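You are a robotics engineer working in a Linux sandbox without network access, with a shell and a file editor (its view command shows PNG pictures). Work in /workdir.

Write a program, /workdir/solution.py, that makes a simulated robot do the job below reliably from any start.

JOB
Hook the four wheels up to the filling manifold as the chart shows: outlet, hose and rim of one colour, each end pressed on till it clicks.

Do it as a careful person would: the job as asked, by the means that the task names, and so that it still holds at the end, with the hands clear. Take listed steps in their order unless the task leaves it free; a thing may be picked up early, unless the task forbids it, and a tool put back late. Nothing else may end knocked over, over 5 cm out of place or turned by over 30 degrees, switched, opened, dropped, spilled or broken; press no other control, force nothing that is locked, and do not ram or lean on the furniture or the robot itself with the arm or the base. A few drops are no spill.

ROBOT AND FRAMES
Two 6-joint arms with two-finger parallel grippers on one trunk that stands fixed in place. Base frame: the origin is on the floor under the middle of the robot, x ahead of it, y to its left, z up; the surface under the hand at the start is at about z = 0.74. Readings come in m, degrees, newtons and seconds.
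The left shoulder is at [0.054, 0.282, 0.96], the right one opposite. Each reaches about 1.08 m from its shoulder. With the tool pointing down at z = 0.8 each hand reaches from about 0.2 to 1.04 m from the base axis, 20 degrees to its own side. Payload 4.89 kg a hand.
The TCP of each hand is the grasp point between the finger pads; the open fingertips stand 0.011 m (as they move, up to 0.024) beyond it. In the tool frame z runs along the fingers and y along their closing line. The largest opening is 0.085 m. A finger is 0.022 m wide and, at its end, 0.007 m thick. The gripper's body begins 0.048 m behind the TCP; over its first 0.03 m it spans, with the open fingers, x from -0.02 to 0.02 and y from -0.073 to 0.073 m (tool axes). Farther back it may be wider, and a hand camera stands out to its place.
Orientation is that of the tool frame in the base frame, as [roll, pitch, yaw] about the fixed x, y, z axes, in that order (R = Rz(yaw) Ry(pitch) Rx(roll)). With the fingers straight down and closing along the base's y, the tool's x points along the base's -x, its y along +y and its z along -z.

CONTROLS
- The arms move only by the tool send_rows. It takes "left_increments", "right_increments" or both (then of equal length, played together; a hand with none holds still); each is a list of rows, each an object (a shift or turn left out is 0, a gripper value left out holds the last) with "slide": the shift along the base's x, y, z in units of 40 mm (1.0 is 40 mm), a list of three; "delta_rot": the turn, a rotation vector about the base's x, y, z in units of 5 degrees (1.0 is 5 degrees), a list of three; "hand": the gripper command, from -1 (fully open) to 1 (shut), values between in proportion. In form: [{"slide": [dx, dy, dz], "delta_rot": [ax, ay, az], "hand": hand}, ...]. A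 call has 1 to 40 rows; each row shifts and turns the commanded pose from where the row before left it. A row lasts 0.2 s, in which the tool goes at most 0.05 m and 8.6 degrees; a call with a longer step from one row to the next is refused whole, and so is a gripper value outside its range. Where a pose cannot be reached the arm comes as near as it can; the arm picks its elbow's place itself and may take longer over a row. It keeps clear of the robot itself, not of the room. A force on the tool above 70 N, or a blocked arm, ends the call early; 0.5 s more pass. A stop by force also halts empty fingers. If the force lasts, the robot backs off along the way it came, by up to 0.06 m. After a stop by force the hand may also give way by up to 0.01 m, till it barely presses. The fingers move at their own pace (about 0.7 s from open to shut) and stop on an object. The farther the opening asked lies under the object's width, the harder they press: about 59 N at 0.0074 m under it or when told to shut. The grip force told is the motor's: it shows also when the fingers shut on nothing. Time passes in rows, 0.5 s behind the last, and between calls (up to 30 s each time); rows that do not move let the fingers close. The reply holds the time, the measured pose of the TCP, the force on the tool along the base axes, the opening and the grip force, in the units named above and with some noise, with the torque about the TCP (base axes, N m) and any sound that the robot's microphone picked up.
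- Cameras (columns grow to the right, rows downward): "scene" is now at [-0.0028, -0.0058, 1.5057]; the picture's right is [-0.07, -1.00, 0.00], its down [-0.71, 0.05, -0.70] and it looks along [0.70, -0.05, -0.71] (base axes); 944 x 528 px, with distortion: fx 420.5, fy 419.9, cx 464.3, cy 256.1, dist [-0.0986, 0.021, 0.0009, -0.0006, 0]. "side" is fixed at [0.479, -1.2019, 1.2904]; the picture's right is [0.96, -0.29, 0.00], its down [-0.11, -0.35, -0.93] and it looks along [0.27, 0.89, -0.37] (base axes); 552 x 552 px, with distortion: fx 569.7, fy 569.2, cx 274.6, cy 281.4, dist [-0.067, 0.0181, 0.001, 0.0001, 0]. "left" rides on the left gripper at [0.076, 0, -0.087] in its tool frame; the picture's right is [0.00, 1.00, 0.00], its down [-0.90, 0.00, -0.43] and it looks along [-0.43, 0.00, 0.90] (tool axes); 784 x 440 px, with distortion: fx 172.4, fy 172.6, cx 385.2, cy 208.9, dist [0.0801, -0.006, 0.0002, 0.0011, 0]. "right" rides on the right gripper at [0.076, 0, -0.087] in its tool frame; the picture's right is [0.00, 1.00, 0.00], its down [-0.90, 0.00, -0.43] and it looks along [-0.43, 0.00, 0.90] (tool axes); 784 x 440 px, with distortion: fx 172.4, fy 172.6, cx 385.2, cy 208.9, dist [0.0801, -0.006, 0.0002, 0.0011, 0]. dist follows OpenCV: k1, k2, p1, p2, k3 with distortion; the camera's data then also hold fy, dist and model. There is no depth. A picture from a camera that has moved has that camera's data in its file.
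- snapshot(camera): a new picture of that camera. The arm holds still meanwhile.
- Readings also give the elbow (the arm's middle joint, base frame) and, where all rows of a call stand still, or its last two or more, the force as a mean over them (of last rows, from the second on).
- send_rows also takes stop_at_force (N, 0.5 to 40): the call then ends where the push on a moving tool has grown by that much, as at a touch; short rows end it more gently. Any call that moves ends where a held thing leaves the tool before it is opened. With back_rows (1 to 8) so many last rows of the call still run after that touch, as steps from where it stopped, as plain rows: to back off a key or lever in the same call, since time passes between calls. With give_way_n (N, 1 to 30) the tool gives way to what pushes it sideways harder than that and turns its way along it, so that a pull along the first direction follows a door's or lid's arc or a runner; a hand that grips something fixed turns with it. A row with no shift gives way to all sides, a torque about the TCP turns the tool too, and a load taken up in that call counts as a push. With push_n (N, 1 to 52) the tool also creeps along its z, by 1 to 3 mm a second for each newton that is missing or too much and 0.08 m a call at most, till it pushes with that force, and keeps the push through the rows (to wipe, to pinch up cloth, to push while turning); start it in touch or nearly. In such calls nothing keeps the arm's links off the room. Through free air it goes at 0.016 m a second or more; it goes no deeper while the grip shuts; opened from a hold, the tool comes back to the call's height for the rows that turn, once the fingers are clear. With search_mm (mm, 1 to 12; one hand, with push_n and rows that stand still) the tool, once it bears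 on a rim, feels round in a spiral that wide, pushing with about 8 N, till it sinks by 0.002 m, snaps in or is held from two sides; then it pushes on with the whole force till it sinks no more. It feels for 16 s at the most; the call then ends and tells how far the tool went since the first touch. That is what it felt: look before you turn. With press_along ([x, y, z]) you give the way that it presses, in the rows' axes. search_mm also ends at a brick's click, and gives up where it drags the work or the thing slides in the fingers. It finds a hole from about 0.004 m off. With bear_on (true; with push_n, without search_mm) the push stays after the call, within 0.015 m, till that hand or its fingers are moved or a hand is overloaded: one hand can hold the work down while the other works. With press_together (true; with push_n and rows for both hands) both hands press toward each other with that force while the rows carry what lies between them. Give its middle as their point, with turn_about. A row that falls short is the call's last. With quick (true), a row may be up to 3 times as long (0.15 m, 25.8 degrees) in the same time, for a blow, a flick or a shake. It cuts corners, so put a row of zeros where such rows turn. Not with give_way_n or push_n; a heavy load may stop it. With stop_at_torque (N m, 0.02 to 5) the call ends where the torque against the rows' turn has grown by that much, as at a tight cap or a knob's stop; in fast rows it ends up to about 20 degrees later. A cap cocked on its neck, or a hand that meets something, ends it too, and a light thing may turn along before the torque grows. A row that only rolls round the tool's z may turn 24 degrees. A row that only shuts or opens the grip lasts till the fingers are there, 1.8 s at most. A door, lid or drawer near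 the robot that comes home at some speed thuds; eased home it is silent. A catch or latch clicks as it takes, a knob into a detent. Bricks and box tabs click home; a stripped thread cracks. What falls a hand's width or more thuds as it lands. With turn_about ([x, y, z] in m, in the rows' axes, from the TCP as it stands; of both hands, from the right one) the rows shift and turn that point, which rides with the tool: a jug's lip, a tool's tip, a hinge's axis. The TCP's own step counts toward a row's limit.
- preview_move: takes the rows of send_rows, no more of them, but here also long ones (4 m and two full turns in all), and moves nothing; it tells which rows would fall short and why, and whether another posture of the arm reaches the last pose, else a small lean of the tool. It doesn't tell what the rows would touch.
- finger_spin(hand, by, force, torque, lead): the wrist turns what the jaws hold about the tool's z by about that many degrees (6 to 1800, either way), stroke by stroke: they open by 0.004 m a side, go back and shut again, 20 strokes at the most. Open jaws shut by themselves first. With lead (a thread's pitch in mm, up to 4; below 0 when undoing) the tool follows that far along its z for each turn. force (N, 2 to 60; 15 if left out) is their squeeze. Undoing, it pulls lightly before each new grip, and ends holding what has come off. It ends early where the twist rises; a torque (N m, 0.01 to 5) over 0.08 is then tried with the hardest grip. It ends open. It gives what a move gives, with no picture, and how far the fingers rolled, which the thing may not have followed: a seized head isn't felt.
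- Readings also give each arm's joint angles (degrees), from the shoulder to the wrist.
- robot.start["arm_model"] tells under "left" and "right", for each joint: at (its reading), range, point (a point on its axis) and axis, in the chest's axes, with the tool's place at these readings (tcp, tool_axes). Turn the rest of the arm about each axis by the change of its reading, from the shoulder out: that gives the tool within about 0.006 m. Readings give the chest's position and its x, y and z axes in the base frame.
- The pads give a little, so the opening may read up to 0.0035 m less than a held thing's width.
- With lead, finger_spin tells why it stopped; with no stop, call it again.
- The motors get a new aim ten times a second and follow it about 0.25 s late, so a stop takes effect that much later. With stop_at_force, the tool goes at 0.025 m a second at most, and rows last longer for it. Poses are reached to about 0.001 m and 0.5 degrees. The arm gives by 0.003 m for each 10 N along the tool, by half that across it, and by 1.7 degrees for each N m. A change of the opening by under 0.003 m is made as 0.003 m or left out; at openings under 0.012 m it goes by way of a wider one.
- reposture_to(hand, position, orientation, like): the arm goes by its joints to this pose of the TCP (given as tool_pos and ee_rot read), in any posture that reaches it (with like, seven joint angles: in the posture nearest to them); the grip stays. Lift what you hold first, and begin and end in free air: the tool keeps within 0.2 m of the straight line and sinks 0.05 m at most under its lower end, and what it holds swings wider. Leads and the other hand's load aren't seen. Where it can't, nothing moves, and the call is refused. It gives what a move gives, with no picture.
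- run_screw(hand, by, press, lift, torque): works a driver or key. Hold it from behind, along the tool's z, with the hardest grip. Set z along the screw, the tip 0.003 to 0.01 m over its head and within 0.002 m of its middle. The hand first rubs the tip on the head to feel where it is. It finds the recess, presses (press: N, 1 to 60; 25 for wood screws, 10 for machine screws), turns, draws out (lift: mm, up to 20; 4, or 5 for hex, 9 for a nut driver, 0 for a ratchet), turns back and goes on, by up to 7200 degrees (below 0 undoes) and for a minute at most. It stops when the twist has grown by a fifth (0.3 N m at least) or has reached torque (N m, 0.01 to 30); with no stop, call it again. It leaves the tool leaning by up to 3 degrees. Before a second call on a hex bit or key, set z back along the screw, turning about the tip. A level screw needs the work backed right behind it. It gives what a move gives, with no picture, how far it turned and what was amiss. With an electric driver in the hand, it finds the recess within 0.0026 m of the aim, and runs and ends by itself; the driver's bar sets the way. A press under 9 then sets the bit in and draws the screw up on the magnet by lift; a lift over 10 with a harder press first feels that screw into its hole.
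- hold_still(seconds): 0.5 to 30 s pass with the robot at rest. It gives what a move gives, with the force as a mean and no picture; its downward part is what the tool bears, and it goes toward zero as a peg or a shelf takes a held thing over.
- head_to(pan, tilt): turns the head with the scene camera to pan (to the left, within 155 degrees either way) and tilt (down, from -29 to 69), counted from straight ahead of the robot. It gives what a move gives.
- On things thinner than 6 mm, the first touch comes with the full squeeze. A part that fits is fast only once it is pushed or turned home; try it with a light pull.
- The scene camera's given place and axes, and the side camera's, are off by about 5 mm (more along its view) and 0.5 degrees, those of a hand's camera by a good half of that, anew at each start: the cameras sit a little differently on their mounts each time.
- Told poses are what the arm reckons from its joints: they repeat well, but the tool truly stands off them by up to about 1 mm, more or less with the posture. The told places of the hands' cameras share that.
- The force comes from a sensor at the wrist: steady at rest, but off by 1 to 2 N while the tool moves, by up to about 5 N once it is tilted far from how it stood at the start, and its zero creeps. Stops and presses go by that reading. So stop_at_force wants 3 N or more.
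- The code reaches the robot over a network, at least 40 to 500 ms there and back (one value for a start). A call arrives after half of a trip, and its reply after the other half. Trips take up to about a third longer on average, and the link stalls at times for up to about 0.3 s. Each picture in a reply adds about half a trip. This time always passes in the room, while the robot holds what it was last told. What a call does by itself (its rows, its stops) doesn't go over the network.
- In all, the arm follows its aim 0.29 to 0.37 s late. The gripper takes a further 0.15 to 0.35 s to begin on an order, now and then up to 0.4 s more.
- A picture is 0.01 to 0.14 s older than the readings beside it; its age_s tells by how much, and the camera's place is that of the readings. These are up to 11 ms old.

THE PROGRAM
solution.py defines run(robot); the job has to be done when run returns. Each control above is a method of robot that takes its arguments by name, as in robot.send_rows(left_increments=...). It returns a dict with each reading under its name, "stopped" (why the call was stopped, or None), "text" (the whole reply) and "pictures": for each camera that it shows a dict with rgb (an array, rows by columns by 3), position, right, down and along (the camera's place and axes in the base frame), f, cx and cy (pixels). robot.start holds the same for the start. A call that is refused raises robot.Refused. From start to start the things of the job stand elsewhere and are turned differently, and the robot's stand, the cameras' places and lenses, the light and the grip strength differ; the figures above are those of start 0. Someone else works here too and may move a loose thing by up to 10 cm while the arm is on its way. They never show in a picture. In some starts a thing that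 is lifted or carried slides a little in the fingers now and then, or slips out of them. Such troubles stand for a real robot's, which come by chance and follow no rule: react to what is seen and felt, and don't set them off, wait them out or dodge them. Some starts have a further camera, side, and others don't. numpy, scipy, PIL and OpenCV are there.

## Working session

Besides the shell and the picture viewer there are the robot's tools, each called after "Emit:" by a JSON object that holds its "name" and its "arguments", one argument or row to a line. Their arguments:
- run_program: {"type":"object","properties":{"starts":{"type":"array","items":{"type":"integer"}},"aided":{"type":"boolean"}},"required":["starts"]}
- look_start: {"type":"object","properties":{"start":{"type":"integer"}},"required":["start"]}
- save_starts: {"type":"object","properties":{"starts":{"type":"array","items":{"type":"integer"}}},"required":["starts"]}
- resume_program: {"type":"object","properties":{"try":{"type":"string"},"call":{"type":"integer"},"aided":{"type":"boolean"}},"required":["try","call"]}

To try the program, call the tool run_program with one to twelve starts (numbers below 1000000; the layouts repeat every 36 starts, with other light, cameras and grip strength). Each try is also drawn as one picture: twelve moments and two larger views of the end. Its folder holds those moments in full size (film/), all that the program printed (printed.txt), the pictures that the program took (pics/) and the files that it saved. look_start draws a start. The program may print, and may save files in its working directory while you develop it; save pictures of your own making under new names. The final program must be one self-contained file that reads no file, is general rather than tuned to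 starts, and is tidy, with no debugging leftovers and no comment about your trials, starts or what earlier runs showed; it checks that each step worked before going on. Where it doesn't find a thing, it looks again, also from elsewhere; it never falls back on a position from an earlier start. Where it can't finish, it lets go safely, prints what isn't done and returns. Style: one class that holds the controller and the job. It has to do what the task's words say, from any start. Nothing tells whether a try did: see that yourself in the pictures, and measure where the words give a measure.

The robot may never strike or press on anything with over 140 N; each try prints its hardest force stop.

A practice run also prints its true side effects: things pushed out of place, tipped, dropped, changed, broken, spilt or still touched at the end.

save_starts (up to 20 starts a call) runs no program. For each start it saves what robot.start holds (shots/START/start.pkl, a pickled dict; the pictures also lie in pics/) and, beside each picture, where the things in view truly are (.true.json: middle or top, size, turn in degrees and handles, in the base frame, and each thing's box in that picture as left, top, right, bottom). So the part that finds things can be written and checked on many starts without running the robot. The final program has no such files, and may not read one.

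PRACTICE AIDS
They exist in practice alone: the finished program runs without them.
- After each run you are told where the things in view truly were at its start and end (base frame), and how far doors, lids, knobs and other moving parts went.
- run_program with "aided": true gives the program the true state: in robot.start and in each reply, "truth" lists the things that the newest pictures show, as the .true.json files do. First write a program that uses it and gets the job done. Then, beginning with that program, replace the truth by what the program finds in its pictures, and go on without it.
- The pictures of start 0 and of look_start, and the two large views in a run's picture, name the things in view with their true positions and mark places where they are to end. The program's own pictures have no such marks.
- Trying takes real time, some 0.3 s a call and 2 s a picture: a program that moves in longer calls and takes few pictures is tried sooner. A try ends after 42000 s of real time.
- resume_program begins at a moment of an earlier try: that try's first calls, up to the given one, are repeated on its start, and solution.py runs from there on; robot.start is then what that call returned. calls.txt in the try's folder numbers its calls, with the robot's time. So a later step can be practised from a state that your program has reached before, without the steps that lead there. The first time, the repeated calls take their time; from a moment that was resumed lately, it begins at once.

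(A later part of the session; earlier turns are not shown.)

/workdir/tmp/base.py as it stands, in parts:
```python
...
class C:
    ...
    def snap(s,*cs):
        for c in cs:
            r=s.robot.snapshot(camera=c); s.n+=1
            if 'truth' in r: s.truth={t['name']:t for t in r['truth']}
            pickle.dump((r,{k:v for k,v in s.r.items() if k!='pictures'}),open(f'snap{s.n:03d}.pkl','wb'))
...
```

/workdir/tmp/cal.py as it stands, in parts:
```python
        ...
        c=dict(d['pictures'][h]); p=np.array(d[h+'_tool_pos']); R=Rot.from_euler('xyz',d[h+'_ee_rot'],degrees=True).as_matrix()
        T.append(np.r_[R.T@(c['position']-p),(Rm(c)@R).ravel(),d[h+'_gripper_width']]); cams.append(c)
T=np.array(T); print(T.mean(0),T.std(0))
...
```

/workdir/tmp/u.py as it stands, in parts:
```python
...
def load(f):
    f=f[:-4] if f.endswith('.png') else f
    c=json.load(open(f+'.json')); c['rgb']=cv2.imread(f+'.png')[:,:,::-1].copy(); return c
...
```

View /workdir/tmp/a.png

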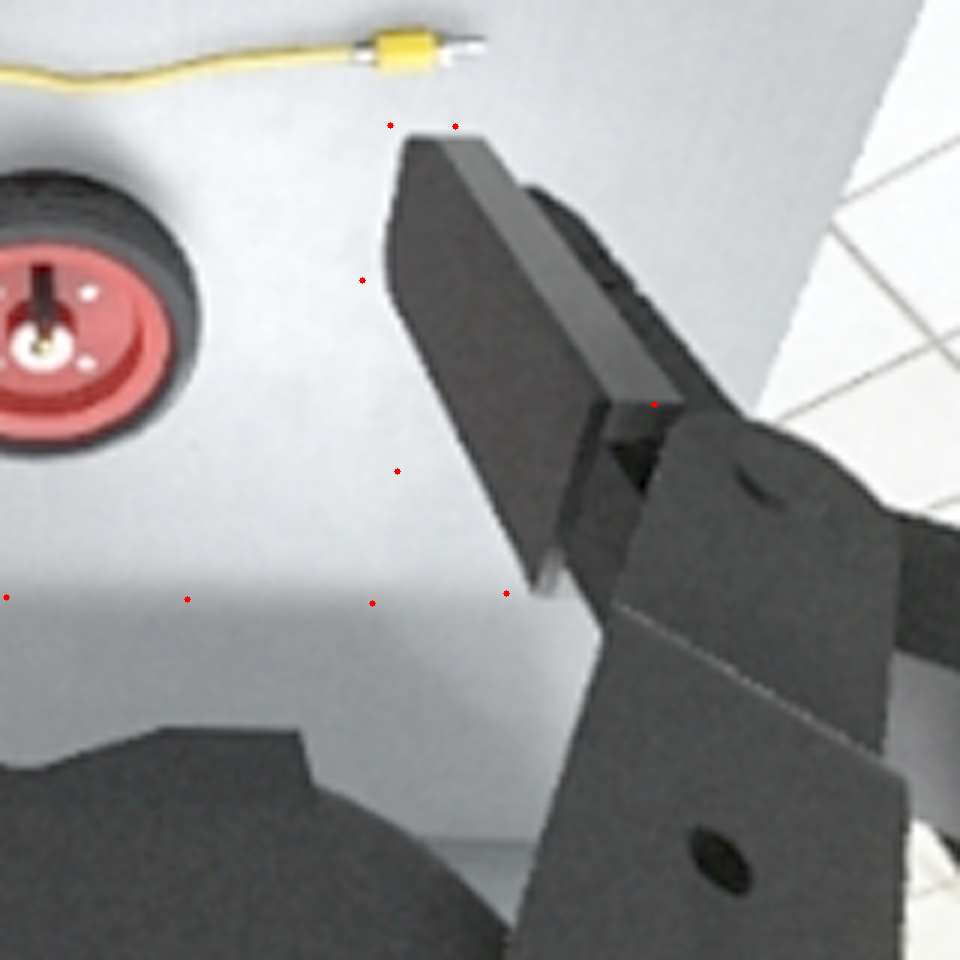

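```bash
cd /workdir; mkdir -p src; cat > src/a_head.py <<'E'
"""Hooks four wheels up to a filling manifold: outlet, hose and rim of one colour.

The hand cameras find the outlets, the valves and the hose ends by fitting their known shapes to
pictures from several places. Each end is taken with the tool leaning against its axis, stood
upright over its socket and pressed on until it is heard to snap.
"""
from itertools import permutations
from types import SimpleNamespace as Record

import cv2
import numpy as np
from scipy.ndimage import gaussian_filter1d, map_coordinates
from scipy.optimize import least_squares
from scipy.spatial import cKDTree
from scipy.spatial.transform import Rotation

UP = np.array([0.0, 0.0, 1.0])
DOWN = -UP
SIDE = {"left": 1, "right": -1}

# Paint: hue in degrees, hue tolerance as a slope, chroma of the pure paint.
PAINT = {"red": (1, 0.25, 0.60), "yellow": (47, 0.22, 0.62), "green": (138, 0.25, 0.50), "blue": (222, 0.11, 0.54)}

# Sizes of the work, in metres.
TABLE = 0.74
TYRE_RADIUS, TYRE_TOP = 0.081, TABLE + 0.046
RIM_RADIUS, RIM_TOP = 0.060, TABLE + 0.043
VALVE_OFFSET, VALVE_TOP = 0.033, TABLE + 0.078
OUTLET_PITCH, OUTLET_TOP = 0.05, TABLE + 0.068
GRIP_WIDTH = 0.018

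# Hose ends, along their axis from the middle of the coloured grip: parts as (from, to, radius,
# material), the tip, the place where the hose begins, and the grip's height once it is seated.
FITTING = {
    "plug": Record(tip=0.0355, tail=-0.0225, seated=OUTLET_TOP + 0.0205, parts=[
        (-0.0315, -0.0225, 0.0036, "paint"), (-0.0225, -0.0132, 0.005, "steel"), (-0.0132, 0.0132, 0.0098, "paint"),
        (0.0132, 0.0205, 0.0085, "steel"), (0.0205, 0.0355, 0.0036, "steel")]),
    "chuck": Record(tip=0.0225, tail=-0.0205, seated=VALVE_TOP + 0.013, parts=[
        (-0.0295, -0.0205, 0.0036, "paint"), (-0.0205, -0.0113, 0.005, "steel"), (-0.0113, 0.0113, 0.0098, "paint"),
        (0.0113, 0.0225, 0.009, "brass")]),
}

# The hand camera as built, in the tool frame: its place and its right, down and along axes.
CAMERA_PLACE = np.array([0.0767, 0.0, -0.086])
CAMERA_AXES = np.array([[0, 1, 0], [-0.9027, 0, -0.4303], [-0.4303, 0, 0.9027]])

# Straight edges of the open gripper's outline on its +y side, in the tool frame.
GRIPPER_EDGES = np.array(EDGES_HERE)


# ---------------------------------------------------------------- geometry

def unit(v):
    v = np.asarray(v, float)
    return v / max(np.linalg.norm(v), 1e-12)


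def level(azimuth):
    """The horizontal unit vector at an azimuth in degrees."""
    return np.array([np.cos(np.radians(azimuth)), np.sin(np.radians(azimuth)), 0.0])


def azimuth_of(v):
    return np.degrees(np.arctan2(v[1], v[0]))


def wrap(angle):
    return (angle + 180) % 360 - 180


def turn(axis, degrees):
    return Rotation.from_rotvec(unit(axis) * np.radians(degrees)).as_matrix()


def frame(z, toward_x):
    """The rotation with this z axis whose x axis lies as near as it can to toward_x."""
    z = unit(z)
    x = unit(toward_x - z * (z @ toward_x))
    return np.column_stack([x, np.cross(z, x), z])


def across(axis):
    """Two unit vectors square to the axis; the first is the one that points most upward."""
    return frame(axis, UP if abs(axis[2]) < 0.999 else level(0)).T[:2]


def at_height(point, z):
    return np.array([point[0], point[1], z])


CIRCLE = np.column_stack([np.cos(np.arange(16) * np.pi / 8), np.sin(np.arange(16) * np.pi / 8)])


def cone(origin, axis, start, end, radius, end_radius=None):
    """Points on both end circles of a round part."""
    ring = 1.013 * CIRCLE @ across(axis)
    return np.vstack([origin + axis * start + ring * radius, origin + axis * end + ring * (end_radius or radius)])


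def finger_reach(opening):
    """How far the fingertips stand beyond the TCP."""
    return 0.024 - 0.013 * (max(opening - 0.01, 0) / 0.075) ** 2


def gripper_blocks(opening):
    """The gripper as blocks in the tool frame, each (z, x from, x to, y from, y to) at both its ends."""
    w, tip = opening / 2, finger_reach(opening)
    knee = -0.068 - 0.6 * (0.024 - tip)
    finger = [
        [(tip, -0.011, 0.011, w, w + 0.007), (tip - 0.0375, -0.011, 0.011, w, w + 0.007)],
        [(tip - 0.007, -0.009, 0.009, w + 0.005, w + 0.012), (tip - 0.042, -0.011, 0.011, w + 0.005, w + 0.015)],
        [(tip - 0.041, -0.014, 0.014, w, w + 0.032), (knee, -0.014, 0.014, 0.03, 0.069 + 0.05 * w)],
        [(tip - 0.043, -0.0195, 0.0195, w, w + 0.014), (-0.062, -0.0195, 0.0195, 0.007, 0.03)],
        [(knee, -0.014, 0.014, 0.03, 0.069), (-0.095, -0.014, 0.014, 0.03, 0.045 + 0.5 * w)],
    ]
    mirrored = [[(z, x0, x1, -y1, -y0) for z, x0, x1, y0, y1 in block] for block in finger]
    return finger + mirrored + [
        [(-0.048, -0.014, 0.014, -0.022, 0.022), (-0.092, -0.022, 0.022, -0.04, 0.04)],
        [(-0.092, -0.036, 0.036, -0.036, 0.036), (-0.16, -0.036, 0.036, -0.036, 0.036)],
        [(-0.08, -0.061, -0.035, -0.019, 0.019), (-0.126, -0.061, -0.035, -0.019, 0.019)],
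        [(-0.08, 0.068, 0.092, -0.021, 0.021), (-0.12, 0.04, 0.102, -0.021, 0.021)],
    ]


def block_points(block, spacing):
    """A grid of points through a block."""
    ends = np.array(block)
    counts = [int(size / spacing) + 2 for size in
              (np.ptp(ends[:, 0]), np.max(ends[:, 2] - ends[:, 1]), np.max(ends[:, 4] - ends[:, 3]))]
    s, u, v = (g.ravel() for g in np.meshgrid(*(np.linspace(0, 1, n) for n in counts)))
    z, x0, x1, y0, y1 = (ends[0] + s[:, None] * (ends[1] - ends[0])).T
    return np.column_stack([x0 + u * (x1 - x0), y0 + v * (y1 - y0), z])


E
cat > src/b_vision.py <<'E'
# ---------------------------------------------------------------- pictures

def lens_of(picture):
    return Record(f=picture["f"], fy=picture.get("fy", picture["f"]), cx=picture["cx"], cy=picture["cy"],
                  dist=np.array(picture.get("dist", np.zeros(5)), float))


def pixels_of(lens, local):
    """Pixels of points given in a camera's own axes; points outside its field land far off."""
    depth = np.maximum(local[..., 2], 1e-4)
    x, y = local[..., 0] / depth, local[..., 1] / depth
    r2 = x * x + y * y
    k1, k2, p1, p2, k3 = lens.dist
    gain = 1 + r2 * (k1 + r2 * (k2 + r2 * k3))
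    uv = np.stack([lens.f * (x * gain + 2 * p1 * x * y + p2 * (r2 + 2 * x * x)) + lens.cx,
                   lens.fy * (y * gain + p1 * (r2 + 2 * y * y) + 2 * p2 * x * y) + lens.cy], -1)
    wide = r2 > 8
    uv[wide] = np.stack([x[wide], y[wide]], -1) / np.sqrt(r2[wide])[:, None] * 700 + (lens.cx, lens.cy)
    return uv


def project(view, points):
    return pixels_of(view.lens, (np.atleast_2d(points) - view.place) @ view.axes.T)


def rays_of(view, uv):
    lens = view.lens
    matrix = np.array([[lens.f, 0, lens.cx], [0, lens.fy, lens.cy], [0, 0, 1]])
    flat = cv2.undistortPointsIter(np.asarray(uv, float).reshape(-1, 1, 2), matrix, lens.dist, None, None,
                                   (3, 30, 1e-8)).reshape(-1, 2)
    return np.column_stack([flat, np.ones(len(flat))]) @ view.axes


def sample(image, uv):
    """The image between its pixels; zero outside."""
    flat = uv.reshape(-1, 2)
    return map_coordinates(image, [flat[:, 1], flat[:, 0]], order=1).reshape(uv.shape[:-1])


def outline_mask(shape, outlines, grow=0):
    """The pixels inside the convex hulls of some sets of image points."""
    mask = np.zeros(shape, np.uint8)
    for uv in outlines:
        cv2.fillConvexPoly(mask, cv2.convexHull(np.round(uv * 8).astype(np.int32)), 1, shift=3)
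    return cv2.dilate(mask, np.ones((2 * grow + 1, 2 * grow + 1), np.uint8)).astype(bool)


def paint_maps(rgb):
    """How much of each paint every pixel shows, and its brightness, after balancing the grey."""
    rgb = rgb.astype(np.float32)
    some = rgb[::4, ::4].reshape(-1, 3)
    grey = some[(some.max(1) < 245) & (some.min(1) > 60) & (np.ptp(some, axis=1) < 0.25 * some.max(1))]
    if len(grey) > 100:
        rgb /= np.median(grey / grey.mean(1, keepdims=True), 0)
    red, green, blue = np.moveaxis(rgb, 2, 0)
    value = rgb.max(2)
    u, v = (red - (green + blue) / 2) / (value + 15), 0.866 * (green - blue) / (value + 15)
    maps = {}
    for colour, (hue, slope, chroma) in PAINT.items():
        pure = np.array(cv2.cvtColor(np.float32([[[hue, 1, 1]]]), cv2.COLOR_HSV2RGB)[0, 0], float)
        cos, sin = unit([pure[0] - (pure[1] + pure[2]) / 2, 0.866 * (pure[1] - pure[2])])
        along, off = u * cos + v * sin, v * cos - u * sin
        share = np.clip((along - 0.07) / (0.88 * chroma - 0.07), 0, 1)
        maps[colour] = (share * np.exp(-(off / (0.025 + slope * np.abs(along))) ** 4)).astype(np.float32)
    return maps, value / 255


def mount_error(pictures):
    """How a hand camera sits off its told place (turn and shift in its own axes), from the open gripper's outline."""
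    lens = lens_of(pictures[0])
    along = np.linspace(0, 1, 7)[None, :, None]
    half = GRIPPER_EDGES[:, None, 0] * (1 - along) + GRIPPER_EDGES[:, None, 1] * along
    edges = (np.concatenate([half, half[:, ::-1] * (1, -1, 1)]) - CAMERA_PLACE) @ CAMERA_AXES.T

    def outline(error):
        return pixels_of(lens, (edges - error[3:]) @ Rotation.from_rotvec(error[:3]).as_matrix().T)

    run = np.gradient(outline(np.zeros(6)), axis=1)
    normal = np.stack([run[..., 1], -run[..., 0]], -1) / np.linalg.norm(run, axis=-1, keepdims=True)
    greys = [np.sqrt(picture["rgb"].max(2) / 255.0) for picture in pictures]
    error = np.zeros(6)
    for reach in (13, 5, 3):
        steps = np.arange(-reach, reach + 0.1, 0.25)
        start = outline(error)
        lines = start[..., None, :] + steps[:, None] * normal[..., None, :]
        rise = np.array([gaussian_filter1d(sample(grey, lines), 3, order=1, mode="nearest") for grey in greys])
        weight = np.clip(rise.max(-1) / 0.025 - 0.3, 0, 1)
        peak = np.clip(rise - 0.6 * rise.max(-1, keepdims=True), 0, None) + 1e-12
        peak *= np.abs(steps - steps[rise.argmax(-1)][..., None]) < 2
        found = peak @ steps / peak.sum(-1)

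        def misfit(e):
            off = ((outline(e) - start) * normal).sum(-1) - found
            return np.r_[(weight * off).ravel() / np.sqrt(len(greys)), e[:3] / 0.006, e[3:] / 0.01]

        error = least_squares(misfit, error, loss="cauchy", f_scale=reach / 8, x_scale=0.003).x
    return error


def make_view(picture, mount, opening):
    """A hand camera's picture with its corrected pose, its paint maps and what the gripper leaves open."""
    axes = np.array([picture["right"], picture["down"], picture["along"]], float)
    view = Record(lens=lens_of(picture), place=picture["position"] + axes.T @ mount[3:],
                  axes=Rotation.from_rotvec(mount[:3]).as_matrix() @ axes)
    view.paint, view.value = paint_maps(picture["rgb"])
    own_axes = Rotation.from_rotvec(mount[:3]).as_matrix() @ CAMERA_AXES
    own_place = CAMERA_PLACE + CAMERA_AXES.T @ mount[3:]
    blocks = [pixels_of(view.lens, (block_points(block, 0.02) - own_place) @ own_axes.T)
              for block in gripper_blocks(opening)[:-2]]
    view.open = (~outline_mask(view.value.shape, blocks, 1)).astype(np.float32)
    view.open[:2] = view.open[-2:] = view.open[:, :2] = view.open[:, -2:] = 0
    return view


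def patch_around(view, points, images, weight):
    """The pixels around some points of a view: where they are, what the images show there, their weights."""
    uv = project(view, points)
    size = np.ptp(uv, axis=0).max()
    if size > 400:
        return None
    inside = outline_mask(weight.shape, [uv], int(3 + 0.08 * size)) & (weight > 0)
    stride = 1 + int(np.sqrt(inside.sum() / 2500))
    rows, columns = np.nonzero(inside[::stride, ::stride])
    rows, columns = rows * stride, columns * stride
    if len(rows) < 40:
        return None
    return Record(view=view, uv=np.column_stack([columns, rows]).astype(np.float32), weight=weight[rows, columns],
                  shown=np.column_stack([image[rows, columns] for image in images]), blur=1.6 + 0.7 * stride)


def paint_over(patch, solids):
    """What a patch would show of convex solids, each (points, values), the farthest drawn first."""
    drawn = np.zeros_like(patch.shown)
    for points, values in sorted(solids, key=lambda solid: -np.linalg.norm(solid[0].mean(0) - patch.view.place)):
        hull = cv2.convexHull(project(patch.view, points).astype(np.float32))[:, 0].astype(float)
        run = np.roll(hull, -1, 0) - hull
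        normal = np.column_stack([run[:, 1], -run[:, 0]]) / (np.linalg.norm(run, axis=1)[:, None] + 1e-9)
        outside = (normal @ patch.uv.T - (normal * hull).sum(1)[:, None]).max(0)
        cover = np.clip(0.5 - outside / patch.blur, 0, 1)[:, None]
        drawn = drawn + cover * (np.asarray(values) - drawn)
    return drawn


def fit_solids(solids_at, patches, spread, rounds=12):
    """Fits solids to patches. Gives the parameters (zero at first, likely within spread) and the misfit, 0 to 1."""
    spread = np.asarray(spread, float)

    def residuals(x):
        solids = solids_at(x)
        parts = [((paint_over(p, solids) - p.shown) * p.weight[:, None]).ravel() for p in patches]
        return np.concatenate(parts + [0.5 * x / spread])

    x, steps = np.zeros(len(spread)), np.minimum(spread / 20, np.where(spread < 0.05, 0.0002, 0.01))
    for _ in range(rounds):
        now = residuals(x)
        slopes = np.column_stack([residuals(x + step) - now for step in np.diag(steps)])
        trust = 1 / np.sqrt(1 + (now / 0.4) ** 2)
        trust[-len(x):] = 1
        move = np.linalg.solve(slopes.T @ (slopes * trust[:, None]), -slopes.T @ (now * trust))
        x = x + steps * move / max(1, np.abs(move).max() / 15)
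        if np.abs(move).max() < 0.15:
            break
    solids = solids_at(x)
    wrong = total = 0
    for p in patches:
        drawn = paint_over(p, solids)
        wrong += (np.clip(np.abs(drawn - p.shown) - 0.2, 0, 0.6) / 0.6).max(1) @ p.weight / len(p.uv)
        total += np.maximum(drawn, p.shown).max(1) @ p.weight / len(p.uv)
    return x, wrong / max(total, 1e-6)


E
cat > tmp/cal2.py <<'E'
import sys; sys.path.insert(0,'tmp')
import numpy as np,pickle,cv2,json
EDGES_HERE=np.zeros((1,2,3))
exec(open('src/a_head.py').read()+open('src/b_vision.py').read())
np.set_printoptions(precision=4,suppress=True,linewidth=200)
P=[pickle.load(open(f'shots/{s}/start.pkl','rb'))['pictures'][h] for s in range(36) for h in('left','right')]
v=Record(lens=lens_of(P[0]),place=CAMERA_PLACE,axes=CAMERA_AXES)
def bp(u,ax,val):
    r=rays_of(v,[(385+(u[0]+.5)/6-.5-3.3,215+(u[1]+.5)/6-.5-1.8)])[0]; return v.place+r*(val-v.place[ax])/r[ax]
# direction: outside is to the left when walking (image, y down)
E=[[bp((418,136),0,.011),bp((474,138),0,.011)],
   [bp((388,240),2,.011),bp((404,152),2,.011)],
   [bp((526,574),0,-.011),bp((400,316),0,-.011)],
   [bp((515,905),0,.0195),bp((596,655),0,.0195)],
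   [bp((180,728),2,-.048),bp((284,732),2,-.048)],
   [bp((55,763),2,-.048),bp((148,733),2,-.048)],
   [bp((491,148),0,.011),bp((513,177),0,.011)]]
GRIPPER_EDGES=np.array(E)
def offs(p,err):
    lens=v.lens; along=np.linspace(0,1,7)[None,:,None]
    half=GRIPPER_EDGES[:,None,0]*(1-along)+GRIPPER_EDGES[:,None,1]*along
    e=(np.concatenate([half,half[:,::-1]*(1,-1,1)])-CAMERA_PLACE)@CAMERA_AXES.T
    s=pixels_of(lens,(e-err[3:])@Rotation.from_rotvec(err[:3]).as_matrix().T); run=np.gradient(s,axis=1)
    n=np.stack([run[...,1],-run[...,0]],-1)/np.linalg.norm(run,axis=-1,keepdims=True)
    st=np.arange(-3,3.1,.25); rise=gaussian_filter1d(sample(np.sqrt(p['rgb'].max(2)/255.),s[...,None,:]+st[:,None]*n[...,None,:]),3,order=1,mode='nearest')
    pk=np.clip(rise-0.6*rise.max(-1,keepdims=True),0,None)+1e-12
    f=pk@st/pk.sum(-1); f[rise.max(-1)<0.025]=np.nan; return f,n,s
for it in range(5):
    M=np.array([mount_error([p]) for p in P]); print('mean',M.mean(0),'std',M.std(0))
    O=[offs(p,m) for p,m in zip(P,M)]; F=np.array([o[0] for o in O]); k=len(E)
    med=np.nanmedian(F,0); print(' res',np.nanmedian(np.abs(F-med)).round(2),np.abs(med).max().round(2), np.nanmean(med,1).round(2))
    m=(med[:k]+med[k:,::-1])/2; n=O[0][1][:k]
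    for i in range(k):
        a,b=np.polyfit(np.linspace(0,1,7),m[i],1)
        for j,o in enumerate((b,a+b)):
            loc=(GRIPPER_EDGES[i,j]-CAMERA_PLACE)@CAMERA_AXES.T; u=pixels_of(v.lens,loc[None])[0]+o*n[i,3]
            GRIPPER_EDGES[i,j]=CAMERA_PLACE+rays_of(v,[u])[0]*loc[2]
    mm=M.mean(0); mm[[1,2,3]]=0
    loc=((GRIPPER_EDGES-CAMERA_PLACE)@CAMERA_AXES.T-mm[3:])@Rotation.from_rotvec(mm[:3]).as_matrix().T
    GRIPPER_EDGES=loc@CAMERA_AXES+CAMERA_PLACE
print(GRIPPER_EDGES.round(5).tolist()); np.save('tmp/edges.npy',GRIPPER_EDGES); np.save('tmp/mounts.npy',M)
print(np.abs(M).max(0))
import glob
for f in sorted(glob.glob('runs/008_start0/snap*.pkl'))[::2]:
    s,r=pickle.load(open(f,'rb'))
    for h,c in s['pictures'].items():
        if h in SIDE:
            R=Rotation.from_euler('xyz',r[h+'_ee_rot'],degrees=True).as_matrix(); print(h,R.T@(c['position']-np.array(r[h+'_tool_pos'])))
E
python tmp/cal2.py
```

```text
mean [-0.0187 -0.001   0.0011 -0.0001  0.001  -0.0024] std [0.0197 0.0125 0.0063 0.0021 0.0024 0.0029]
 res 0.16 0.57 [-0.08 -0.29 -0.09  0.12 -0.11  0.1   0.16 -0.07 -0.41 -0.15  0.17 -0.14  0.11  0.15]
mean [-0.0032 -0.0007  0.0006 -0.0001  0.0004  0.    ] std [0.0104 0.0078 0.0035 0.002  0.0017 0.0032]
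 res 0.12 0.5 [-0.1  -0.28 -0.06  0.18 -0.07  0.04  0.2  -0.09 -0.43 -0.07  0.22 -0.07  0.03  0.22]
mean [-0.0006 -0.0017  0.001  -0.0002  0.0001  0.    ] std [0.0045 0.0059 0.0045 0.0019 0.0016 0.0031]
 res 0.1 0.29 [-0.06 -0.15 -0.11  0.17 -0.06 -0.04  0.15 -0.06 -0.24 -0.1   0.23 -0.03 -0.03  0.14]
mean [ 0.0009 -0.002   0.001  -0.0002 -0.0001 -0.    ] std [0.0043 0.0052 0.0044 0.0018 0.0016 0.0031]
 res 0.09 0.17 [-0.02 -0.07 -0.08  0.08 -0.05 -0.05  0.08 -0.03 -0.13 -0.07  0.12  0.01 -0.04  0.07]
mean [ 0.0013 -0.002   0.0015 -0.0002 -0.0001  0.    ] std [0.007  0.005  0.0063 0.0017 0.0016 0.003 ]
 res 0.1 0.16 [-0.01 -0.02 -0.05  0.02 -0.04 -0.02  0.03 -0.02 -0.07 -0.02  0.04  0.02 -0.01  0.03]
[[[0.00878, 0.04354, 0.01216], [0.0091, 0.04946, 0.01203]], [[-0.00538, 0.04298, 0.01198], [0.00686, 0.04308, 0.01222]], [[-0.01225, 0.04381, -0.0225], [-0.01255, 0.04411, 0.00805]], [[0.0191, 0.02117, -0.05838], [0.01887, 0.03015, -0.0479]], [[0.00901, 0.00914, -0.04677], [0.00894, 0.01521, -0.04673]], [[0.00586, 0.00182, -0.04673], [0.00858, 0.00732, -0.04675]], [[0.00938, 0.05089, 0.01029], [0.00942, 0.0509, 0.00513]]]
[0.047  0.0314 0.0403 0.0056 0.0041 0.0083]
right [ 0.0774 -0.     -0.0863]
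right [ 0.0772  0.0002 -0.0862]
right [ 0.0772  0.0002 -0.0863]
left [ 0.0764 -0.0007 -0.0858]
left [ 0.0762 -0.0004 -0.0861]
left [ 0.0763 -0.0007 -0.0858]
left [ 0.0766 -0.0005 -0.0859]
```

```bash
cd /workdir && ls -la . src tmp runs
```

```text
.:
total 44
drwxr-xr-x  8 agent agent 4096 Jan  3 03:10 .
drwxr-xr-x 22 root  root  4096 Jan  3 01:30 ..
drwxr-xr-x  2 agent agent 4096 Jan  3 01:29 pics
drwxr-xr-x  8 agent agent 4096 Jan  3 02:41 runs
drwxr-xr-x 38 agent agent 4096 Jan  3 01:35 shots
-rw-r--r--  1 agent agent 6484 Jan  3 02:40 solution.py
drwxr-xr-x  2 agent agent 4096 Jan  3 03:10 src
drwxr-xr-x  3 agent agent 4096 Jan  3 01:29 start0
drwxr-xr-x  2 agent agent 4096 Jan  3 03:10 tmp

runs:
total 32
drwxr-xr-x 8 agent agent 4096 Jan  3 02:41 .
drwxr-xr-x 8 agent agent 4096 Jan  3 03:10 ..
drwxr-xr-x 4 agent agent 4096 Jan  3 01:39 003_start0
drwxr-xr-x 4 agent agent 4096 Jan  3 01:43 004_start0
drwxr-xr-x 4 agent agent 4096 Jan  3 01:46 005_start0
drwxr-xr-x 4 agent agent 4096 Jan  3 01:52 006_start0
drwxr-xr-x 4 agent agent 4096 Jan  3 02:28 007_start0
drwxr-xr-x 4 agent agent 4096 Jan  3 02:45 008_start0

src:
total 28
drwxr-xr-x 2 agent agent 4096 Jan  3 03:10 .
drwxr-xr-x 8 agent agent 4096 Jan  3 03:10 ..
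-rw-r--r-- 1 agent agent 5505 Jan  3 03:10 a_head.py
-rw-r--r-- 1 agent agent 8426 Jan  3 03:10 b_vision.py

tmp:
total 13312
drwxr-xr-x 2 agent agent    4096 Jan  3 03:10 .
drwxr-xr-x 8 agent agent    4096 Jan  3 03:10 ..
-rw-r--r-- 1 agent agent  703716 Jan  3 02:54 a.png
-rw-r--r-- 1 agent agent  940201 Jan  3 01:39 a1.png
-rw-r--r-- 1 agent agent  754879 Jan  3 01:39 a2.png
-rw-r--r-- 1 agent agent 1200108 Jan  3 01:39 a3.png
-rw-r--r-- 1 agent agent  852889 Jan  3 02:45 b.png
-rw-r--r-- 1 agent agent    4211 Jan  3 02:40 base.py
-rw-r--r-- 1 agent agent 1662323 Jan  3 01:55 c.png
-rw-r--r-- 1 agent agent    2256 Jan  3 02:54 cal.py
-rw-r--r-- 1 agent agent    2943 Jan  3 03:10 cal2.py
-rw-r--r-- 1 agent agent     464 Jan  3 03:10 edges.npy
-rw-r--r-- 1 agent agent     947 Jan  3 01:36 m.py
-rw-r--r-- 1 agent agent 2492973 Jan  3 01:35 m0.png
-rw-r--r-- 1 agent agent 2469895 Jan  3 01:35 m1.png
-rw-r--r-- 1 agent agent 2490258 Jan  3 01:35 m2.png
-rw-r--r-- 1 agent agent     727 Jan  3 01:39 mont.py
-rw-r--r-- 1 agent agent    3584 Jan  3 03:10 mounts.npy
-rw-r--r-- 1 agent agent     978 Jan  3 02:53 t.py
-rw-r--r-- 1 agent agent    1685 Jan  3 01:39 u.py
```

```bash
cd /workdir && cat src/a_head.py && cat src/b_vision.py
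```

```text
"""Hooks four wheels up to a filling manifold: outlet, hose and rim of one colour.

The hand cameras find the outlets, the valves and the hose ends by fitting their known shapes to
pictures from several places. Each end is taken with the tool leaning against its axis, stood
upright over its socket and pressed on until it is heard to snap.
"""
from itertools import permutations
from types import SimpleNamespace as Record

import cv2
import numpy as np
from scipy.ndimage import gaussian_filter1d, map_coordinates
from scipy.optimize import least_squares
from scipy.spatial import cKDTree
from scipy.spatial.transform import Rotation

UP = np.array([0.0, 0.0, 1.0])
DOWN = -UP
SIDE = {"left": 1, "right": -1}

# Paint: hue in degrees, hue tolerance as a slope, chroma of the pure paint.
PAINT = {"red": (1, 0.25, 0.60), "yellow": (47, 0.22, 0.62), "green": (138, 0.25, 0.50), "blue": (222, 0.11, 0.54)}

# Sizes of the work, in metres.
TABLE = 0.74
TYRE_RADIUS, TYRE_TOP = 0.081, TABLE + 0.046
RIM_RADIUS, RIM_TOP = 0.060, TABLE + 0.043
VALVE_OFFSET, VALVE_TOP = 0.033, TABLE + 0.078
OUTLET_PITCH, OUTLET_TOP = 0.05, TABLE + 0.068
GRIP_WIDTH = 0.018

# Hose ends, along their axis from the middle of the coloured grip: parts as (from, to, radius,
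# material), the tip, the place where the hose begins, and the grip's height once it is seated.
FITTING = {
    "plug": Record(tip=0.0355, tail=-0.0225, seated=OUTLET_TOP + 0.0205, parts=[
        (-0.0315, -0.0225, 0.0036, "paint"), (-0.0225, -0.0132, 0.005, "steel"), (-0.0132, 0.0132, 0.0098, "paint"),
        (0.0132, 0.0205, 0.0085, "steel"), (0.0205, 0.0355, 0.0036, "steel")]),
    "chuck": Record(tip=0.0225, tail=-0.0205, seated=VALVE_TOP + 0.013, parts=[
        (-0.0295, -0.0205, 0.0036, "paint"), (-0.0205, -0.0113, 0.005, "steel"), (-0.0113, 0.0113, 0.0098, "paint"),
        (0.0113, 0.0225, 0.009, "brass")]),
}

# The hand camera as built, in the tool frame: its place and its right, down and along axes.
CAMERA_PLACE = np.array([0.0767, 0.0, -0.086])
CAMERA_AXES = np.array([[0, 1, 0], [-0.9027, 0, -0.4303], [-0.4303, 0, 0.9027]])

# Straight edges of the open gripper's outline on its +y side, in the tool frame.
GRIPPER_EDGES = np.array(EDGES_HERE)


# ---------------------------------------------------------------- geometry

def unit(v):
    v = np.asarray(v, float)
    return v / max(np.linalg.norm(v), 1e-12)


def level(azimuth):
    """The horizontal unit vector at an azimuth in degrees."""
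    return np.array([np.cos(np.radians(azimuth)), np.sin(np.radians(azimuth)), 0.0])


def azimuth_of(v):
    return np.degrees(np.arctan2(v[1], v[0]))


def wrap(angle):
    return (angle + 180) % 360 - 180


def turn(axis, degrees):
    return Rotation.from_rotvec(unit(axis) * np.radians(degrees)).as_matrix()


def frame(z, toward_x):
    """The rotation with this z axis whose x axis lies as near as it can to toward_x."""
    z = unit(z)
    x = unit(toward_x - z * (z @ toward_x))
    return np.column_stack([x, np.cross(z, x), z])


def across(axis):
    """Two unit vectors square to the axis; the first is the one that points most upward."""
    return frame(axis, UP if abs(axis[2]) < 0.999 else level(0)).T[:2]


def at_height(point, z):
    return np.array([point[0], point[1], z])


CIRCLE = np.column_stack([np.cos(np.arange(16) * np.pi / 8), np.sin(np.arange(16) * np.pi / 8)])


def cone(origin, axis, start, end, radius, end_radius=None):
    """Points on both end circles of a round part."""
    ring = 1.013 * CIRCLE @ across(axis)
    return np.vstack([origin + axis * start + ring * radius, origin + axis * end + ring * (end_radius or radius)])


def finger_reach(opening):
    """How far the fingertips stand beyond the TCP."""
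    return 0.024 - 0.013 * (max(opening - 0.01, 0) / 0.075) ** 2


def gripper_blocks(opening):
    """The gripper as blocks in the tool frame, each (z, x from, x to, y from, y to) at both its ends."""
    w, tip = opening / 2, finger_reach(opening)
    knee = -0.068 - 0.6 * (0.024 - tip)
    finger = [
        [(tip, -0.011, 0.011, w, w + 0.007), (tip - 0.0375, -0.011, 0.011, w, w + 0.007)],
        [(tip - 0.007, -0.009, 0.009, w + 0.005, w + 0.012), (tip - 0.042, -0.011, 0.011, w + 0.005, w + 0.015)],
        [(tip - 0.041, -0.014, 0.014, w, w + 0.032), (knee, -0.014, 0.014, 0.03, 0.069 + 0.05 * w)],
        [(tip - 0.043, -0.0195, 0.0195, w, w + 0.014), (-0.062, -0.0195, 0.0195, 0.007, 0.03)],
        [(knee, -0.014, 0.014, 0.03, 0.069), (-0.095, -0.014, 0.014, 0.03, 0.045 + 0.5 * w)],
    ]
    mirrored = [[(z, x0, x1, -y1, -y0) for z, x0, x1, y0, y1 in block] for block in finger]
    return finger + mirrored + [
        [(-0.048, -0.014, 0.014, -0.022, 0.022), (-0.092, -0.022, 0.022, -0.04, 0.04)],
        [(-0.092, -0.036, 0.036, -0.036, 0.036), (-0.16, -0.036, 0.036, -0.036, 0.036)],
        [(-0.08, -0.061, -0.035, -0.019, 0.019), (-0.126, -0.061, -0.035, -0.019, 0.019)],
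        [(-0.08, 0.068, 0.092, -0.021, 0.021), (-0.12, 0.04, 0.102, -0.021, 0.021)],
    ]


def block_points(block, spacing):
    """A grid of points through a block."""
    ends = np.array(block)
    counts = [int(size / spacing) + 2 for size in
              (np.ptp(ends[:, 0]), np.max(ends[:, 2] - ends[:, 1]), np.max(ends[:, 4] - ends[:, 3]))]
    s, u, v = (g.ravel() for g in np.meshgrid(*(np.linspace(0, 1, n) for n in counts)))
    z, x0, x1, y0, y1 = (ends[0] + s[:, None] * (ends[1] - ends[0])).T
    return np.column_stack([x0 + u * (x1 - x0), y0 + v * (y1 - y0), z])


# ---------------------------------------------------------------- pictures

def lens_of(picture):
    return Record(f=picture["f"], fy=picture.get("fy", picture["f"]), cx=picture["cx"], cy=picture["cy"],
                  dist=np.array(picture.get("dist", np.zeros(5)), float))


def pixels_of(lens, local):
    """Pixels of points given in a camera's own axes; points outside its field land far off."""
    depth = np.maximum(local[..., 2], 1e-4)
    x, y = local[..., 0] / depth, local[..., 1] / depth
    r2 = x * x + y * y
    k1, k2, p1, p2, k3 = lens.dist
    gain = 1 + r2 * (k1 + r2 * (k2 + r2 * k3))
    uv = np.stack([lens.f * (x * gain + 2 * p1 * x * y + p2 * (r2 + 2 * x * x)) + lens.cx,
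                   lens.fy * (y * gain + p1 * (r2 + 2 * y * y) + 2 * p2 * x * y) + lens.cy], -1)
    wide = r2 > 8
    uv[wide] = np.stack([x[wide], y[wide]], -1) / np.sqrt(r2[wide])[:, None] * 700 + (lens.cx, lens.cy)
    return uv


def project(view, points):
    return pixels_of(view.lens, (np.atleast_2d(points) - view.place) @ view.axes.T)


def rays_of(view, uv):
    lens = view.lens
    matrix = np.array([[lens.f, 0, lens.cx], [0, lens.fy, lens.cy], [0, 0, 1]])
    flat = cv2.undistortPointsIter(np.asarray(uv, float).reshape(-1, 1, 2), matrix, lens.dist, None, None,
                                   (3, 30, 1e-8)).reshape(-1, 2)
    return np.column_stack([flat, np.ones(len(flat))]) @ view.axes


def sample(image, uv):
    """The image between its pixels; zero outside."""
    flat = uv.reshape(-1, 2)
    return map_coordinates(image, [flat[:, 1], flat[:, 0]], order=1).reshape(uv.shape[:-1])


def outline_mask(shape, outlines, grow=0):
    """The pixels inside the convex hulls of some sets of image points."""
    mask = np.zeros(shape, np.uint8)
    for uv in outlines:
        cv2.fillConvexPoly(mask, cv2.convexHull(np.round(uv * 8).astype(np.int32)), 1, shift=3)
    return cv2.dilate(mask, np.ones((2 * grow + 1, 2 * grow + 1), np.uint8)).astype(bool)


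def paint_maps(rgb):
    """How much of each paint every pixel shows, and its brightness, after balancing the grey."""
    rgb = rgb.astype(np.float32)
    some = rgb[::4, ::4].reshape(-1, 3)
    grey = some[(some.max(1) < 245) & (some.min(1) > 60) & (np.ptp(some, axis=1) < 0.25 * some.max(1))]
    if len(grey) > 100:
        rgb /= np.median(grey / grey.mean(1, keepdims=True), 0)
    red, green, blue = np.moveaxis(rgb, 2, 0)
    value = rgb.max(2)
    u, v = (red - (green + blue) / 2) / (value + 15), 0.866 * (green - blue) / (value + 15)
    maps = {}
    for colour, (hue, slope, chroma) in PAINT.items():
        pure = np.array(cv2.cvtColor(np.float32([[[hue, 1, 1]]]), cv2.COLOR_HSV2RGB)[0, 0], float)
        cos, sin = unit([pure[0] - (pure[1] + pure[2]) / 2, 0.866 * (pure[1] - pure[2])])
        along, off = u * cos + v * sin, v * cos - u * sin
        share = np.clip((along - 0.07) / (0.88 * chroma - 0.07), 0, 1)
        maps[colour] = (share * np.exp(-(off / (0.025 + slope * np.abs(along))) ** 4)).astype(np.float32)
    return maps, value / 255


def mount_error(pictures):
    """How a hand camera sits off its told place (turn and shift in its own axes), from the open gripper's outline."""
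    lens = lens_of(pictures[0])
    along = np.linspace(0, 1, 7)[None, :, None]
    half = GRIPPER_EDGES[:, None, 0] * (1 - along) + GRIPPER_EDGES[:, None, 1] * along
    edges = (np.concatenate([half, half[:, ::-1] * (1, -1, 1)]) - CAMERA_PLACE) @ CAMERA_AXES.T

    def outline(error):
        return pixels_of(lens, (edges - error[3:]) @ Rotation.from_rotvec(error[:3]).as_matrix().T)

    run = np.gradient(outline(np.zeros(6)), axis=1)
    normal = np.stack([run[..., 1], -run[..., 0]], -1) / np.linalg.norm(run, axis=-1, keepdims=True)
    greys = [np.sqrt(picture["rgb"].max(2) / 255.0) for picture in pictures]
    error = np.zeros(6)
    for reach in (13, 5, 3):
        steps = np.arange(-reach, reach + 0.1, 0.25)
        start = outline(error)
        lines = start[..., None, :] + steps[:, None] * normal[..., None, :]
        rise = np.array([gaussian_filter1d(sample(grey, lines), 3, order=1, mode="nearest") for grey in greys])
        weight = np.clip(rise.max(-1) / 0.025 - 0.3, 0, 1)
        peak = np.clip(rise - 0.6 * rise.max(-1, keepdims=True), 0, None) + 1e-12
        peak *= np.abs(steps - steps[rise.argmax(-1)][..., None]) < 2
        found = peak @ steps / peak.sum(-1)

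        def misfit(e):
            off = ((outline(e) - start) * normal).sum(-1) - found
            return np.r_[(weight * off).ravel() / np.sqrt(len(greys)), e[:3] / 0.006, e[3:] / 0.01]

        error = least_squares(misfit, error, loss="cauchy", f_scale=reach / 8, x_scale=0.003).x
    return error


def make_view(picture, mount, opening):
    """A hand camera's picture with its corrected pose, its paint maps and what the gripper leaves open."""
    axes = np.array([picture["right"], picture["down"], picture["along"]], float)
    view = Record(lens=lens_of(picture), place=picture["position"] + axes.T @ mount[3:],
                  axes=Rotation.from_rotvec(mount[:3]).as_matrix() @ axes)
    view.paint, view.value = paint_maps(picture["rgb"])
    own_axes = Rotation.from_rotvec(mount[:3]).as_matrix() @ CAMERA_AXES
    own_place = CAMERA_PLACE + CAMERA_AXES.T @ mount[3:]
    blocks = [pixels_of(view.lens, (block_points(block, 0.02) - own_place) @ own_axes.T)
              for block in gripper_blocks(opening)[:-2]]
    view.open = (~outline_mask(view.value.shape, blocks, 1)).astype(np.float32)
    view.open[:2] = view.open[-2:] = view.open[:, :2] = view.open[:, -2:] = 0
    return view


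def patch_around(view, points, images, weight):
    """The pixels around some points of a view: where they are, what the images show there, their weights."""
    uv = project(view, points)
    size = np.ptp(uv, axis=0).max()
    if size > 400:
        return None
    inside = outline_mask(weight.shape, [uv], int(3 + 0.08 * size)) & (weight > 0)
    stride = 1 + int(np.sqrt(inside.sum() / 2500))
    rows, columns = np.nonzero(inside[::stride, ::stride])
    rows, columns = rows * stride, columns * stride
    if len(rows) < 40:
        return None
    return Record(view=view, uv=np.column_stack([columns, rows]).astype(np.float32), weight=weight[rows, columns],
                  shown=np.column_stack([image[rows, columns] for image in images]), blur=1.6 + 0.7 * stride)


def paint_over(patch, solids):
    """What a patch would show of convex solids, each (points, values), the farthest drawn first."""
    drawn = np.zeros_like(patch.shown)
    for points, values in sorted(solids, key=lambda solid: -np.linalg.norm(solid[0].mean(0) - patch.view.place)):
        hull = cv2.convexHull(project(patch.view, points).astype(np.float32))[:, 0].astype(float)
        run = np.roll(hull, -1, 0) - hull
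        normal = np.column_stack([run[:, 1], -run[:, 0]]) / (np.linalg.norm(run, axis=1)[:, None] + 1e-9)
        outside = (normal @ patch.uv.T - (normal * hull).sum(1)[:, None]).max(0)
        cover = np.clip(0.5 - outside / patch.blur, 0, 1)[:, None]
        drawn = drawn + cover * (np.asarray(values) - drawn)
    return drawn


def fit_solids(solids_at, patches, spread, rounds=12):
    """Fits solids to patches. Gives the parameters (zero at first, likely within spread) and the misfit, 0 to 1."""
    spread = np.asarray(spread, float)

    def residuals(x):
        solids = solids_at(x)
        parts = [((paint_over(p, solids) - p.shown) * p.weight[:, None]).ravel() for p in patches]
        return np.concatenate(parts + [0.5 * x / spread])

    x, steps = np.zeros(len(spread)), np.minimum(spread / 20, np.where(spread < 0.05, 0.0002, 0.01))
    for _ in range(rounds):
        now = residuals(x)
        slopes = np.column_stack([residuals(x + step) - now for step in np.diag(steps)])
        trust = 1 / np.sqrt(1 + (now / 0.4) ** 2)
        trust[-len(x):] = 1
        move = np.linalg.solve(slopes.T @ (slopes * trust[:, None]), -slopes.T @ (now * trust))
        x = x + steps * move / max(1, np.abs(move).max() / 15)
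        if np.abs(move).max() < 0.15:
            break
    solids = solids_at(x)
    wrong = total = 0
    for p in patches:
        drawn = paint_over(p, solids)
        wrong += (np.clip(np.abs(drawn - p.shown) - 0.2, 0, 0.6) / 0.6).max(1) @ p.weight / len(p.uv)
        total += np.maximum(drawn, p.shown).max(1) @ p.weight / len(p.uv)
    return x, wrong / max(total, 1e-6)
```

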